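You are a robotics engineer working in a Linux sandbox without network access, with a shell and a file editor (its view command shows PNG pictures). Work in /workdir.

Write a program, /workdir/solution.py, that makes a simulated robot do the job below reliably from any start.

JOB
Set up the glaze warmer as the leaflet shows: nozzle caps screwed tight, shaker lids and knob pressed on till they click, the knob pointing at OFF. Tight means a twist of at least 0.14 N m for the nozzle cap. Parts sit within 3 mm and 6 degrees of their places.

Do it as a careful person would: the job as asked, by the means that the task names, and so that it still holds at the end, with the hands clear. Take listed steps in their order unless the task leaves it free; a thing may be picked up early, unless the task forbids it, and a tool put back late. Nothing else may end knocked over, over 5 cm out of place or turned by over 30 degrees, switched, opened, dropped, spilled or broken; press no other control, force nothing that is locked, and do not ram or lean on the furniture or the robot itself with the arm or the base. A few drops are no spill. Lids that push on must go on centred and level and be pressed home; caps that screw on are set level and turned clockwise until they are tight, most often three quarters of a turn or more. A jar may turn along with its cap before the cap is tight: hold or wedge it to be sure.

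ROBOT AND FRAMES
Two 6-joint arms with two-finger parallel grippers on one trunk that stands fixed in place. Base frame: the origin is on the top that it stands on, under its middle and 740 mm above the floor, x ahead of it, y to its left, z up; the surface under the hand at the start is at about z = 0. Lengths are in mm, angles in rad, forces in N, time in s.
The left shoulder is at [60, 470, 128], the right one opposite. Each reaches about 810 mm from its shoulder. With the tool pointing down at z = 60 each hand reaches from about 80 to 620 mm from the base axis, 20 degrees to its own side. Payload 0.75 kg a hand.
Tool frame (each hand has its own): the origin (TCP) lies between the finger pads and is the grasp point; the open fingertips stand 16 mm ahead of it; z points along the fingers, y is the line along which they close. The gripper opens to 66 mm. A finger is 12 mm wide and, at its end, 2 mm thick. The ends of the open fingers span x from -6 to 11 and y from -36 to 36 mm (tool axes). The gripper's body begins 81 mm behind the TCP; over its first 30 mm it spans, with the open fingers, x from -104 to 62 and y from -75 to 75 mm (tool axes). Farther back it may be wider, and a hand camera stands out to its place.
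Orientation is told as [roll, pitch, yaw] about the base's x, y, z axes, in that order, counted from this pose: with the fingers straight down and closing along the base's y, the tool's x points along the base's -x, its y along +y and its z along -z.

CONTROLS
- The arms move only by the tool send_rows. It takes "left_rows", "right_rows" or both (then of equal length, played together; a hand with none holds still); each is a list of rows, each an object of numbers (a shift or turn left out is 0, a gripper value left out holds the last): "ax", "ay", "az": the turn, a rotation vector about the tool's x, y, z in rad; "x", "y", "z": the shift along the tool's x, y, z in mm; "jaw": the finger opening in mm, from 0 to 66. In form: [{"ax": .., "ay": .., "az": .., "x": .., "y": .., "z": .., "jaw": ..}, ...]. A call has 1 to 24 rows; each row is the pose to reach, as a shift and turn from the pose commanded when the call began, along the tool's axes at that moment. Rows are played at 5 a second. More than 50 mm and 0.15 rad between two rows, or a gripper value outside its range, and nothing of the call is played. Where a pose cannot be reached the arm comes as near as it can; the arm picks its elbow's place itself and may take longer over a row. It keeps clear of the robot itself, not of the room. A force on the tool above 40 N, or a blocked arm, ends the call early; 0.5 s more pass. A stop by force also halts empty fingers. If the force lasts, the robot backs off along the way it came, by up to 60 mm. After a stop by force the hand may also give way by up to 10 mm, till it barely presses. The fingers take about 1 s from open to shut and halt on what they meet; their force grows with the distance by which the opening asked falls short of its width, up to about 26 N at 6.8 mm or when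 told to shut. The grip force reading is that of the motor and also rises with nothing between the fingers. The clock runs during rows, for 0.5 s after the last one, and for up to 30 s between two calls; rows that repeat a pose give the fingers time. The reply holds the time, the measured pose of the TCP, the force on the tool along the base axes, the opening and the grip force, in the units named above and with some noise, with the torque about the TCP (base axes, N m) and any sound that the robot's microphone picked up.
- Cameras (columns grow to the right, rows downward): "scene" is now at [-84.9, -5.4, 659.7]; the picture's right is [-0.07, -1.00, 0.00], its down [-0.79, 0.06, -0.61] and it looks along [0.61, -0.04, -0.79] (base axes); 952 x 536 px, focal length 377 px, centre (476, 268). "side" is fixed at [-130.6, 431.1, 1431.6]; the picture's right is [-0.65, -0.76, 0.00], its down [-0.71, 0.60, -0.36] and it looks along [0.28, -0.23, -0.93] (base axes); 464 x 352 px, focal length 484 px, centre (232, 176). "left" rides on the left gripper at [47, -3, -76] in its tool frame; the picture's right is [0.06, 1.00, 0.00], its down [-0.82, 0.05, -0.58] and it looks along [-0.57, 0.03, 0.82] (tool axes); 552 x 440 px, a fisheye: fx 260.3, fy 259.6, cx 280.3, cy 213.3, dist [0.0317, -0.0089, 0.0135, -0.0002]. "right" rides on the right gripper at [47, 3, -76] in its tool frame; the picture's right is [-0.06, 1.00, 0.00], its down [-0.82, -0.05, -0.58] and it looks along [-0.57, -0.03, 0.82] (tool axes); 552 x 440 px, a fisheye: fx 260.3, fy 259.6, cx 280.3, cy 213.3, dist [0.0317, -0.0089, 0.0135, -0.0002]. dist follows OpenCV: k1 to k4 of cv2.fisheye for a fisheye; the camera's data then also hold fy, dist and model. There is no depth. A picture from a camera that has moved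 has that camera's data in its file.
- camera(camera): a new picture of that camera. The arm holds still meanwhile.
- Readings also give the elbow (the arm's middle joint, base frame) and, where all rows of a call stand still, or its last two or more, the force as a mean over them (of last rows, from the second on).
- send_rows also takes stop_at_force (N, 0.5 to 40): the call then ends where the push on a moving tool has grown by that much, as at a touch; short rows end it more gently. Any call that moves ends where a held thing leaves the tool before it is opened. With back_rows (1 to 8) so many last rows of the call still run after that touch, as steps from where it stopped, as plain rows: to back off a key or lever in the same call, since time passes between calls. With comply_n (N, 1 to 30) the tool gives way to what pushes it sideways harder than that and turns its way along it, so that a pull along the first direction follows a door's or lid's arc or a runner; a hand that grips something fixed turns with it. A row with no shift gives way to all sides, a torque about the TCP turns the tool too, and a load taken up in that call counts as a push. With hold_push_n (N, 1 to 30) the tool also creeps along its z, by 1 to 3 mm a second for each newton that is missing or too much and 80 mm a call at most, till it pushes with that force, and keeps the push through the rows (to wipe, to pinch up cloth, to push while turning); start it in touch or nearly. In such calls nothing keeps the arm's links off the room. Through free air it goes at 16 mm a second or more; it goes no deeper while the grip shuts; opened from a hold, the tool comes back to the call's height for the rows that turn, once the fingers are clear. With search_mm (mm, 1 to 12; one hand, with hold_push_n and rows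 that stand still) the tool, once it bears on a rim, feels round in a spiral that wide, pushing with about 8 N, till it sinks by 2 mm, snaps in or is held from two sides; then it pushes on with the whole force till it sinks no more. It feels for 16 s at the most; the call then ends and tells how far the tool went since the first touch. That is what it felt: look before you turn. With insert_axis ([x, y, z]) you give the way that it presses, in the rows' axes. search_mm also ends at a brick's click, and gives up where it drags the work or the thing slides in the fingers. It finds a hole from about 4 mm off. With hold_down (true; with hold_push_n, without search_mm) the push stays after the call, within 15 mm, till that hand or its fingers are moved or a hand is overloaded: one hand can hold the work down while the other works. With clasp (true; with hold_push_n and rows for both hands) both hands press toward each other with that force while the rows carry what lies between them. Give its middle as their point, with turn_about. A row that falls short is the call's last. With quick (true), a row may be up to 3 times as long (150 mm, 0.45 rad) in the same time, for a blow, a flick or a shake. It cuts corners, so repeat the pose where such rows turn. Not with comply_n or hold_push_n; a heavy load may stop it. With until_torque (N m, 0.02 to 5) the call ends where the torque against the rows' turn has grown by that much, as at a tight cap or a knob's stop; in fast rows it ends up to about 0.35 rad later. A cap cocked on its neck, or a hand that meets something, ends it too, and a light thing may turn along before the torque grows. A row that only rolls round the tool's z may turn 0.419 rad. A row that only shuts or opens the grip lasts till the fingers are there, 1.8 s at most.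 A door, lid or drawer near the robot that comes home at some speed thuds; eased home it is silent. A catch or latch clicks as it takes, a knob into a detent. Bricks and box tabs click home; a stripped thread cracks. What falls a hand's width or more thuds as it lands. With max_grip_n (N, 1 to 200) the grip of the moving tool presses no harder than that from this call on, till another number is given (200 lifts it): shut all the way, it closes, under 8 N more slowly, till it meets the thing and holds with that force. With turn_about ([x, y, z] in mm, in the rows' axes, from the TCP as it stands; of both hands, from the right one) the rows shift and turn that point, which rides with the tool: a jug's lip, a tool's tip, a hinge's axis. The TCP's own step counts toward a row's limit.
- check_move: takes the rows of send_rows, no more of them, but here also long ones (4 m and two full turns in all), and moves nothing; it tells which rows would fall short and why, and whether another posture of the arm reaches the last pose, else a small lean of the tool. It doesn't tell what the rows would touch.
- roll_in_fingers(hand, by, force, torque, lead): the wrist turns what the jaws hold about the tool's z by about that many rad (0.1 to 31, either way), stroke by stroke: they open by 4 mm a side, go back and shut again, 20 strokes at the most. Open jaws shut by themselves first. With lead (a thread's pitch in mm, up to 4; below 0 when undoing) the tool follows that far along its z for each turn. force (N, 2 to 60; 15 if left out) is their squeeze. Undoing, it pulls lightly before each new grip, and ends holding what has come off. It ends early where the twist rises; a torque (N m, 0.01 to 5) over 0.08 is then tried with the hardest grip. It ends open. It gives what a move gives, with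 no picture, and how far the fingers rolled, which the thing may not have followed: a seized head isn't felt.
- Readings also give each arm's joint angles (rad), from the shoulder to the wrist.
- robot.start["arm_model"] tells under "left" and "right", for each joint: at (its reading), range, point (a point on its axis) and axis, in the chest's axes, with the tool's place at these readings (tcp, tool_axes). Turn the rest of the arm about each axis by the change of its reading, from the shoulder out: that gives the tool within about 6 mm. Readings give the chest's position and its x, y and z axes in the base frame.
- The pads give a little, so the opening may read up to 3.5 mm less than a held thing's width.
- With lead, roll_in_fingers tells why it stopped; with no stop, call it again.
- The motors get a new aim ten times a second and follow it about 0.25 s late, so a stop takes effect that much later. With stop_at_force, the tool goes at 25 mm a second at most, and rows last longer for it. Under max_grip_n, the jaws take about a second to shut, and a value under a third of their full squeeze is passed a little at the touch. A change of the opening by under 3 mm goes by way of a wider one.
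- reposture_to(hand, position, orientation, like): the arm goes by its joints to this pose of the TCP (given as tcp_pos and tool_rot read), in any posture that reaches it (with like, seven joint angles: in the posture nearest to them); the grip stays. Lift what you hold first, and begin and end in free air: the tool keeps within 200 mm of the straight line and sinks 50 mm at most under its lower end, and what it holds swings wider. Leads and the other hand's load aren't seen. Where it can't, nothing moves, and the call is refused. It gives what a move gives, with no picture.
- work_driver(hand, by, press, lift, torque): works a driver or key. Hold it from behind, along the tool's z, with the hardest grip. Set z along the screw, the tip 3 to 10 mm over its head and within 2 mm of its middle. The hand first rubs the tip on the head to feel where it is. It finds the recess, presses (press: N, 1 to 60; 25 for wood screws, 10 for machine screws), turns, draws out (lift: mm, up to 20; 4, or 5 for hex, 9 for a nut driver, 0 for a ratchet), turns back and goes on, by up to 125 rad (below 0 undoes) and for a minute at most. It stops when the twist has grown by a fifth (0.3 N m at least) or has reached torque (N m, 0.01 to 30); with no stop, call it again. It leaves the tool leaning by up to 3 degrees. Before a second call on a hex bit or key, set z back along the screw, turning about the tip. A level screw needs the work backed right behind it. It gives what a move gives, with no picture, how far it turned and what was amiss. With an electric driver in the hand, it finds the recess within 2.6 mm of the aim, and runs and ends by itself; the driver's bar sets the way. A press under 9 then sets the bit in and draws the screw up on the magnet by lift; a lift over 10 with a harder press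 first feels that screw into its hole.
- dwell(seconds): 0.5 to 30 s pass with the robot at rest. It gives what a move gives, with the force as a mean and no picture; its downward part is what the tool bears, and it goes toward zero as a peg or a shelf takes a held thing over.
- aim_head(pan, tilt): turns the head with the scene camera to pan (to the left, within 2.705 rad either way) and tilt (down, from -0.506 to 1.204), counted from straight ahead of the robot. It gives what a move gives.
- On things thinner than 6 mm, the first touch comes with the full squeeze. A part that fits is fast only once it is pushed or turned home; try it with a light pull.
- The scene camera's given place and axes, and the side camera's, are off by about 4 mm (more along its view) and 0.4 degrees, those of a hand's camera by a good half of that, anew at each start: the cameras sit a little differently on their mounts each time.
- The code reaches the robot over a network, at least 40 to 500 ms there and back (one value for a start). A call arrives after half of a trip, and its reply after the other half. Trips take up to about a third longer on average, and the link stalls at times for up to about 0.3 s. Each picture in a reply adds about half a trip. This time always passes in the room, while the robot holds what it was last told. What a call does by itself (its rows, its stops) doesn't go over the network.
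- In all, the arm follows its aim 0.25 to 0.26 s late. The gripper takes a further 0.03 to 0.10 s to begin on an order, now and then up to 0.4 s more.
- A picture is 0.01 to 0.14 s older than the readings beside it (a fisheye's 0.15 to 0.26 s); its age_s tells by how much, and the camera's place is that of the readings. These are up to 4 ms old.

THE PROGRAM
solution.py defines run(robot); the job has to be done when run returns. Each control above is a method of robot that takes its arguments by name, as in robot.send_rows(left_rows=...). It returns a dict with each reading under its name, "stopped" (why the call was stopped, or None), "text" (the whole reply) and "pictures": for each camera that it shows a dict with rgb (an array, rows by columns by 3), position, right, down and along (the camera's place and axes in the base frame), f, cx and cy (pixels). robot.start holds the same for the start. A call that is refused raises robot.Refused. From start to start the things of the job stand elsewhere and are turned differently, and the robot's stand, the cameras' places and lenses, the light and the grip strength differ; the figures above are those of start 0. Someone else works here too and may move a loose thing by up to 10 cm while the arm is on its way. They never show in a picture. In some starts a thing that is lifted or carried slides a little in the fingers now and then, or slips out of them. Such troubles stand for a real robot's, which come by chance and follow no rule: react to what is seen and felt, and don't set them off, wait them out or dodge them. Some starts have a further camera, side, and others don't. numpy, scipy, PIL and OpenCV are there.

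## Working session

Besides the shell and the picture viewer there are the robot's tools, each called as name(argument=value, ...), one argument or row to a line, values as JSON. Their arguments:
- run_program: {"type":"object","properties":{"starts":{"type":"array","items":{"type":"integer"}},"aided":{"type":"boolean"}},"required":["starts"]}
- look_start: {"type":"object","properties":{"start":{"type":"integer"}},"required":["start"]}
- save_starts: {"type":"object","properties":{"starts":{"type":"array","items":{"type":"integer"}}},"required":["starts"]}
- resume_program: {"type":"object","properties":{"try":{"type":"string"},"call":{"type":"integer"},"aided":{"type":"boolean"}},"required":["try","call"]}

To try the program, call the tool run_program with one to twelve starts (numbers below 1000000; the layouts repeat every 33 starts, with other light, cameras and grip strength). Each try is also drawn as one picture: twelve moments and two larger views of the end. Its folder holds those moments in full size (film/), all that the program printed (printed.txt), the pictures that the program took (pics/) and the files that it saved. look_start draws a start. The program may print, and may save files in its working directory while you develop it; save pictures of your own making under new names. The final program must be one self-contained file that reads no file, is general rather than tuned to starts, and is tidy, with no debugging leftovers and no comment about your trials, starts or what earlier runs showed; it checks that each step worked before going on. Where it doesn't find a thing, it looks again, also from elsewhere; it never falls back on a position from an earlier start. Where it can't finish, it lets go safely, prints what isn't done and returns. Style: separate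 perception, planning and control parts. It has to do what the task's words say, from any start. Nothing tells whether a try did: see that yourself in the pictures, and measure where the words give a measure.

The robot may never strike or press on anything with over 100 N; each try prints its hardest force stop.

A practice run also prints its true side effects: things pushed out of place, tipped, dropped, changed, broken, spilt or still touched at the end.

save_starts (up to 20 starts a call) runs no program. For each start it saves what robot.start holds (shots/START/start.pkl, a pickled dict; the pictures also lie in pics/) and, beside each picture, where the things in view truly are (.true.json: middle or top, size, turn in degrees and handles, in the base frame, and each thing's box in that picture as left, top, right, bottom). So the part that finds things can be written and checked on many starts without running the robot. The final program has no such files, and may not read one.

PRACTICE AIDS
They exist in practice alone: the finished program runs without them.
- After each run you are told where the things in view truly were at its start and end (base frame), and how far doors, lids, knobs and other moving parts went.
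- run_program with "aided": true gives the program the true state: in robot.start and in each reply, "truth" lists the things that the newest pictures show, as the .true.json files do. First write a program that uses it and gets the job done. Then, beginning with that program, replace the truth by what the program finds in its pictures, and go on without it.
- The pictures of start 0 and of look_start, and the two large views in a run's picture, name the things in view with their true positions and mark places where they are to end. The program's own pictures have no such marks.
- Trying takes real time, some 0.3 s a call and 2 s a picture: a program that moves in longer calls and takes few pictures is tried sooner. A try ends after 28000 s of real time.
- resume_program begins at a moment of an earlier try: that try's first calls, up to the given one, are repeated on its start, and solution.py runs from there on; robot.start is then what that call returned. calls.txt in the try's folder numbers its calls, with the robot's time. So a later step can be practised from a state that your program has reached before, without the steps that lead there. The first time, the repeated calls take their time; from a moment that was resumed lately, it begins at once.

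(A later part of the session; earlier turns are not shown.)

run_program(
  starts=[8,13,10,21],
  aided=true,
)

```text
start 8: the program ran to its end; ended at 639 s after 347 calls; force stops 0; side effects: none; picture: runs/007_start8/film.png
truly, at the start (base frame, mm): water insert middle [432.0, 357.0, 55.0], turned 93.0 degrees; well plate middle [320.0, 315.0, 31.0], turned -90.0 degrees; chocolate glaze bottle middle [409.0, 205.0, 71.0], turned 74.0 degrees; strawberry glaze bottle middle [142.0, 218.0, 59.0], turned 52.0 degrees; pandan glaze bottle middle [136.0, 324.0, 59.0], turned -160.0 degrees; red sugar shaker middle [149.0, -205.0, 30.0], turned 130.0 degrees; yellow sugar shaker middle [232.0, -262.0, 42.0], turned 174.0 degrees; blue sugar shaker middle [236.0, -335.0, 42.0], turned 164.0 degrees; dial thermometer middle [491.0, -288.0, 10.0], turned 154.0 degrees; nozzle cap middle [366.0, -172.0, 33.0], turned -180.0 degrees; nozzle cap middle [375.0, -253.0, 33.0], turned -90.0 degrees; nozzle cap middle [392.0, -318.0, 33.0], turned 164.0 degrees; shaker lid middle [297.0, -175.0, 20.0], turned -90.0 degrees; shaker lid middle [297.0, -253.0, 20.0], turned -90.0 degrees; shaker lid middle [323.0, -347.0, 20.0], turned 39.0 degrees; heat knob middle [454.0, -105.0, 23.0], turned 96.0 degrees
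truly, at the end (base frame, mm): water insert middle [316.0, 31.0, 77.0], turned 90.0 degrees; well plate middle [316.0, 31.0, 97.0], turned -90.0 degrees; chocolate glaze bottle middle [409.0, 205.0, 71.0], turned 74.0 degrees; strawberry glaze bottle middle [316.0, 46.0, 97.0], turned 90.0 degrees; pandan glaze bottle middle [316.0, -14.0, 97.0], turned -2.0 degrees; red sugar shaker middle [149.0, -205.0, 30.0], turned 130.0 degrees; yellow sugar shaker middle [232.0, -262.0, 42.0], turned 174.0 degrees; blue sugar shaker middle [236.0, -335.0, 42.0], turned 164.0 degrees; dial thermometer middle [317.0, -59.0, 87.0], turned 73.0 degrees; nozzle cap middle [316.0, 46.0, 167.0], turned -88.0 degrees; nozzle cap middle [316.0, -14.0, 168.0], turned 8.0 degrees; nozzle cap middle [392.0, -318.0, 33.0], turned 164.0 degrees; shaker lid middle [297.0, -175.0, 20.0], turned -90.0 degrees; shaker lid middle [297.0, -253.0, 20.0], turned -90.0 degrees; shaker lid middle [323.0, -347.0, 20.0], turned 39.0 degrees; heat knob middle [454.0, -105.0, 23.0], turned 96.0 degrees
Not done: chocolate bottle, cap of the chocolate bottle, red shaker, yellow shaker, blue shaker, lid of the red shaker, lid of the yellow shaker, lid of the blue shaker, heat knob
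real 1408 waiting 1246 calls 347 pics 103 clock 638.9

start 13: the program ran to its end; ended at 739 s after 466 calls; force stops 0; side effects: none; picture: runs/007_start13/film.png
truly, at the start (base frame, mm): water insert middle [493.0, 426.0, 53.0], turned -81.0 degrees; well plate middle [320.0, 365.0, 31.0], turned -90.0 degrees; chocolate glaze bottle middle [142.0, 232.0, 59.0], turned 170.0 degrees; strawberry glaze bottle middle [195.0, 306.0, 71.0], turned -45.0 degrees; pandan glaze bottle middle [119.0, 9.0, 59.0], turned -95.0 degrees; red sugar shaker middle [217.0, -125.0, 42.0], turned -90.0 degrees; yellow sugar shaker middle [121.0, -233.0, 20.0], turned -90.0 degrees; blue sugar shaker middle [125.0, -330.0, 20.0], turned 93.0 degrees; dial thermometer middle [245.0, -323.0, 22.0], turned -109.0 degrees; nozzle cap middle [403.0, -153.0, 33.0], turned 88.0 degrees; nozzle cap middle [375.0, -203.0, 33.0], turned -90.0 degrees; nozzle cap middle [341.0, -271.0, 33.0], turned -99.0 degrees; shaker lid middle [308.0, -100.0, 20.0], turned -123.0 degrees; shaker lid middle [297.0, -203.0, 20.0], turned -90.0 degrees; shaker lid middle [278.0, -263.0, 20.0], turned -8.0 degrees; heat knob middle [493.0, -179.0, 17.0], turned 113.0 degrees
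truly, at the end (base frame, mm): water insert middle [319.0, 80.0, 77.0], turned -90.0 degrees; well plate middle [319.0, 80.0, 97.0], turned 90.0 degrees; chocolate glaze bottle middle [142.0, 232.0, 59.0], turned 170.0 degrees; strawberry glaze bottle middle [318.0, 65.0, 97.0], turned -1.0 degrees; pandan glaze bottle middle [319.0, 125.0, 97.0], turned -93.0 degrees; red sugar shaker middle [217.0, -125.0, 42.0], turned -90.0 degrees; yellow sugar shaker middle [121.0, -233.0, 20.0], turned -90.0 degrees; blue sugar shaker middle [125.0, -330.0, 20.0], turned 93.0 degrees; dial thermometer middle [319.0, 168.0, 87.0], turned 177.0 degrees; nozzle cap middle [318.0, 65.0, 167.0], turned 141.0 degrees; nozzle cap middle [319.0, 125.0, 168.0], turned 54.0 degrees; nozzle cap middle [341.0, -271.0, 33.0], turned -99.0 degrees; shaker lid middle [308.0, -100.0, 20.0], turned -123.0 degrees; shaker lid middle [297.0, -203.0, 20.0], turned -90.0 degrees; shaker lid middle [278.0, -263.0, 20.0], turned -8.0 degrees; heat knob middle [493.0, -179.0, 17.0], turned 113.0 degrees
Not done: chocolate bottle, cap of the chocolate bottle, red shaker, yellow shaker, blue shaker, lid of the red shaker, lid of the yellow shaker, lid of the blue shaker, heat knob
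real 1677 waiting 1504 calls 466 pics 137 clock 739.0

start 10: the program ran to its end; ended at 546 s after 310 calls; force stops 0; side effects: none; picture: runs/007_start10/film.png
truly, at the start (base frame, mm): water insert middle [457.0, 287.0, 53.0], turned 166.0 degrees; well plate middle [270.0, 265.0, 31.0], turned -90.0 degrees; chocolate glaze bottle middle [183.0, 274.0, 71.0], turned 166.0 degrees; strawberry glaze bottle middle [93.0, -29.0, 59.0], turned -13.0 degrees; pandan glaze bottle middle [93.0, 175.0, 59.0], turned -43.0 degrees; red sugar shaker middle [152.0, -227.0, 42.0], turned -99.0 degrees; yellow sugar shaker middle [68.0, -333.0, 30.0], turned -24.0 degrees; blue sugar shaker middle [141.0, -356.0, 42.0], turned -138.0 degrees; dial thermometer middle [385.0, -88.0, 22.0], turned -71.0 degrees; nozzle cap middle [304.0, -203.0, 33.0], turned -123.0 degrees; nozzle cap middle [316.0, -334.0, 33.0], turned 179.0 degrees; nozzle cap middle [265.0, -392.0, 33.0], turned -107.0 degrees; shaker lid middle [247.0, -225.0, 20.0], turned -90.0 degrees; shaker lid middle [247.0, -303.0, 20.0], turned -90.0 degrees; shaker lid middle [225.0, -472.0, 8.0], turned -157.0 degrees; heat knob middle [369.0, -228.0, 23.0], turned 149.0 degrees
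truly, at the end (base frame, mm): water insert middle [268.0, -20.0, 77.0], turned 90.0 degrees; well plate middle [267.0, -20.0, 97.0], turned 90.0 degrees; chocolate glaze bottle middle [183.0, 274.0, 71.0], turned 166.0 degrees; strawberry glaze bottle middle [268.0, -35.0, 97.0], turned -91.0 degrees; pandan glaze bottle middle [267.0, 25.0, 97.0], turned -92.0 degrees; red sugar shaker middle [152.0, -227.0, 42.0], turned -99.0 degrees; yellow sugar shaker middle [68.0, -333.0, 30.0], turned -24.0 degrees; blue sugar shaker middle [141.0, -356.0, 42.0], turned -138.0 degrees; dial thermometer middle [267.0, 68.0, 87.0], turned -175.0 degrees; nozzle cap middle [268.0, -35.0, 167.0], turned -93.0 degrees; nozzle cap middle [267.0, 25.0, 168.0], turned -76.0 degrees; nozzle cap middle [265.0, -392.0, 33.0], turned -107.0 degrees; shaker lid middle [247.0, -225.0, 20.0], turned -90.0 degrees; shaker lid middle [247.0, -303.0, 20.0], turned -90.0 degrees; shaker lid middle [225.0, -472.0, 8.0], turned -157.0 degrees; heat knob middle [369.0, -228.0, 23.0], turned 149.0 degrees
Not done: chocolate bottle, cap of the chocolate bottle, red shaker, yellow shaker, blue shaker, lid of the red shaker, lid of the yellow shaker, lid of the blue shaker, heat knob
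real 1197 waiting 1055 calls 310 pics 93 clock 546.1

start 21: the program ran to its end; ended at 354 s after 212 calls; force stops 0; side effects: none; picture: runs/007_start21/film.png
truly, at the start (base frame, mm): water insert middle [469.0, 420.0, 55.0], turned 128.0 degrees; well plate middle [320.0, 365.0, 31.0], turned -90.0 degrees; chocolate glaze bottle middle [121.0, 195.0, 59.0], turned -61.0 degrees; strawberry glaze bottle middle [141.0, 111.0, 59.0], turned -96.0 degrees; pandan glaze bottle middle [132.0, 277.0, 59.0], turned 156.0 degrees; red sugar shaker middle [217.0, -188.0, 42.0], turned 9.0 degrees; yellow sugar shaker middle [143.0, -231.0, 30.0], turned 35.0 degrees; blue sugar shaker middle [242.0, -332.0, 42.0], turned 84.0 degrees; dial thermometer middle [395.0, -375.0, 10.0], turned 143.0 degrees; nozzle cap middle [375.0, -125.0, 33.0], turned -90.0 degrees; nozzle cap middle [349.0, -209.0, 33.0], turned 179.0 degrees; nozzle cap middle [375.0, -281.0, 33.0], turned -90.0 degrees; shaker lid middle [296.0, -109.0, 20.0], turned -98.0 degrees; shaker lid middle [297.0, -203.0, 20.0], turned -90.0 degrees; shaker lid middle [307.0, -316.0, 20.0], turned 48.0 degrees; heat knob middle [397.0, -37.0, 23.0], turned 180.0 degrees
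truly, at the end (base frame, mm): water insert middle [469.0, 420.0, 55.0], turned 128.0 degrees; well plate middle [320.0, 365.0, 31.0], turned -90.0 degrees; chocolate glaze bottle middle [121.0, 195.0, 59.0], turned -61.0 degrees; strawberry glaze bottle middle [141.0, 111.0, 59.0], turned -96.0 degrees; pandan glaze bottle middle [132.0, 277.0, 59.0], turned 156.0 degrees; red sugar shaker middle [222.0, 179.0, 74.0], turned -167.0 degrees; yellow sugar shaker middle [222.0, 118.0, 74.0], turned 42.0 degrees; blue sugar shaker middle [222.0, 58.0, 74.0], turned 96.0 degrees; dial thermometer middle [395.0, -375.0, 10.0], turned 143.0 degrees; nozzle cap middle [375.0, -125.0, 33.0], turned -90.0 degrees; nozzle cap middle [349.0, -209.0, 33.0], turned 179.0 degrees; nozzle cap middle [375.0, -281.0, 33.0], turned -90.0 degrees; shaker lid middle [222.0, 179.0, 104.0], turned 164.0 degrees; shaker lid middle [222.0, 118.0, 104.0], turned -49.0 degrees; shaker lid middle [222.0, 58.0, 104.0], turned 141.0 degrees; heat knob middle [229.0, -12.0, 57.0], turned -85.0 degrees
the blue shaker isn't where it was
Not done: water insert, well plate, thermometer, chocolate bottle, strawberry bottle, pandan bottle, cap of the chocolate bottle, cap of the strawberry bottle, cap of the pandan bottle
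real 768 waiting 644 calls 212 pics 65 clock 354.2
```

```bash
cd /workdir; grep -E "PLAN|PECK|aimed|confirm|press|SEATED|PRINT|TEXT|MISSED" runs/007_start21/notes.txt | cut -c1-190
```

```text
24 41 PLAN red shaker right final cost 4.6 lean 30 30 [ 213.8 -188.8   42.2]
37 95   aimed [ 0.3 -0.2  0.0  0.6  0.8  2.6]
39 96  PECK red shaker 0 -1.3 -1.1
45 105   aimed [ 0.0  0.0  0.2  0.2 -0.3  4.2]
47 106  PECK red shaker 1 -0.6 -0.3
53 115   aimed [ 0.3  0.1 -0.5  1.9  1.1  0.8]
55 116  PECK red shaker 2 -0.9 -0.5
61 124   aimed [-0.1 -0.1 -0.0 -0.2 -0.2 -0.9]
63 126  PECK red shaker 3 -1.5 -1.0
69 135   aimed [-1.0  0.4 -0.1 -0.2 -1.5 -9.1]
71 137  PECK red shaker 4 -9.4 -8.9
76 143  confirm 0.73 0.74 [-0.1  0.3 -1.0 -0.5 -0.2  0.3] [-0.8  0.4 -0.0 -0.6 -0.9  0.7]
76 143 SEATED red shaker True
76 143 PLAN yellow shaker right final cost 1.4 lean 15 15 [ 138.4 -233.7   29.9]
88 164   aimed [-0.0  0.2 -0.0 -0.0 -0.2  1.5]
90 165  PECK yellow shaker 0 -6.1 -5.8
95 171  confirm 0.85 0.86 [-0.7  0.0  0.5  0.1 -0.0  0.4] [-1.3  0.2 -0.0 -0.2 -1.1  1.2]
95 171 SEATED yellow shaker True
95 171 PLAN blue shaker right final cost 0.1 lean 0 0 [ 237.3 -332.6   43.3]
97 175    MISSED blue shaker refound [ 221.4 -256.2   42.0]
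97 175 PRINT the blue shaker isn't where it was
97 175 PLAN blue shaker right final cost 0.1 lean 0 0 [ 221.4 -256.2   42.0]
107 192   aimed [-0.2  0.1 -0.1  0.3 -0.3 -0.9]
109 193  PECK blue shaker 0 -7.1 -6.6
114 200  confirm 0.84 0.85 [-0.6  0.3 -1.2 -0.6 -0.3  0.6] [-2.6  0.6  0.0 -1.0 -2.6  1.9]
114 200 SEATED blue shaker True
114 200 PLAN shaker lid right final cost 8.2 lean 30 30 [ 292.7 -110.0   20.0]
128 228   aimed [ 0.2 -0.2 -0.3 -0.1 -0.2  3.8]
130 229  PECK lid of the red shaker 0 -4.7 -4.0
131 231 TEXT send_rows heard: snap
131 231  press 6 1 -0.1 [-2.9, -23.1, 4.2]
132 232  press 12 1 -2.6 [3.4, 6.2, 17.3]
136 236  confirm 0.76 0.77 [ 0.3 -0.3  1.1  0.5  1.3 -0.6] [ 0.3 -0.5  0.0  0.5  1.4 -0.6]
136 236 SEATED lid of the red shaker True
136 236 PLAN shaker lid right final cost 4.5 lean 15 15 [ 293.5 -203.8   19.9]
148 259   aimed [-0.2 -0.1 -0.1 -0.2 -0.2 -1.4]
150 261  PECK lid of the yellow shaker 0 -7.0 -6.8
151 263  press 6 0 0.5 [6.1, 17.4, 15.2]
152 264 TEXT send_rows heard: snap
152 264  press 12 1 -0.2 [1.5, 7.6, 16.2]
153 265  press 18 1 -0.9 [4.4, 16.1, 23.8]
157 269  confirm 0.79 0.79 [-0.9  0.2 -1.7  0.0 -0.7  0.2] [-1.3  0.1 -0.0  0.0 -0.9  0.3]
157 269 SEATED lid of the yellow shaker True
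157 269 PLAN shaker lid right final cost 2.3 lean 0 0 [ 302.9 -317.3   20.0]
169 290   aimed [ 0.1  0.0 -0.1  0.1  0.2  0.3]
171 291  PECK lid of the blue shaker 0 -7.3 -6.8
172 293  press 6 0 0.0 [-7.2, -22.2, 3.7]
173 294 TEXT send_rows heard: snap
173 294  press 12 1 -0.9 [3.8, 16.5, 23.1]
174 295  press 18 1 -1.4 [-0.6, 2.5, 22.3]
178 299  confirm 0.74 0.73 [-0.5 -0.4 -3.5  0.4 -0.2 -0.4] [-0.7 -0.7 -0.0  0.5 -0.2 -0.8]
178 299 SEATED lid of the blue shaker True
178 299 PLAN heat knob right final cost 14.5 lean 30 30 [395.0 -37.5  22.4]
193 327   aimed [-0.2 -0.2 -0.1  0.1  0.7 -0.1]
195 328  PECK heat knob 0 -2.3 -1.8
201 337   aimed [ 0.2  0.1 -0.2 -0.3  0.5  0.8]
203 339  PECK heat knob 1 -5.4 -5.0
204 340  press 6 0 0.0 [3.0, 14.3, 13.6]
205 341 TEXT send_rows heard: snap
205 341  press 12 1 -1.3 [0.8, 14.6, 23.3]
206 342  press 18 1 -2.0 [-7.4, 6.7, 29.5]
210 347  confirm 0.73 0.73 [-0.0 -0.9  5.7 -0.6  0.1 -0.3] [-0.0 -1.1  5.8 -1.1  0.0 -1.0]
210 347 SEATED heat knob True
212 354 PRINT Not done: water insert, well plate, thermometer, chocolate bottle, strawberry bottle, pandan bottle, cap of the chocolate bottle, cap of the strawberry bottle, cap of the panda
212 354 PRINT real 768 waiting 644 calls 212 pics 65 clock 354.2
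```

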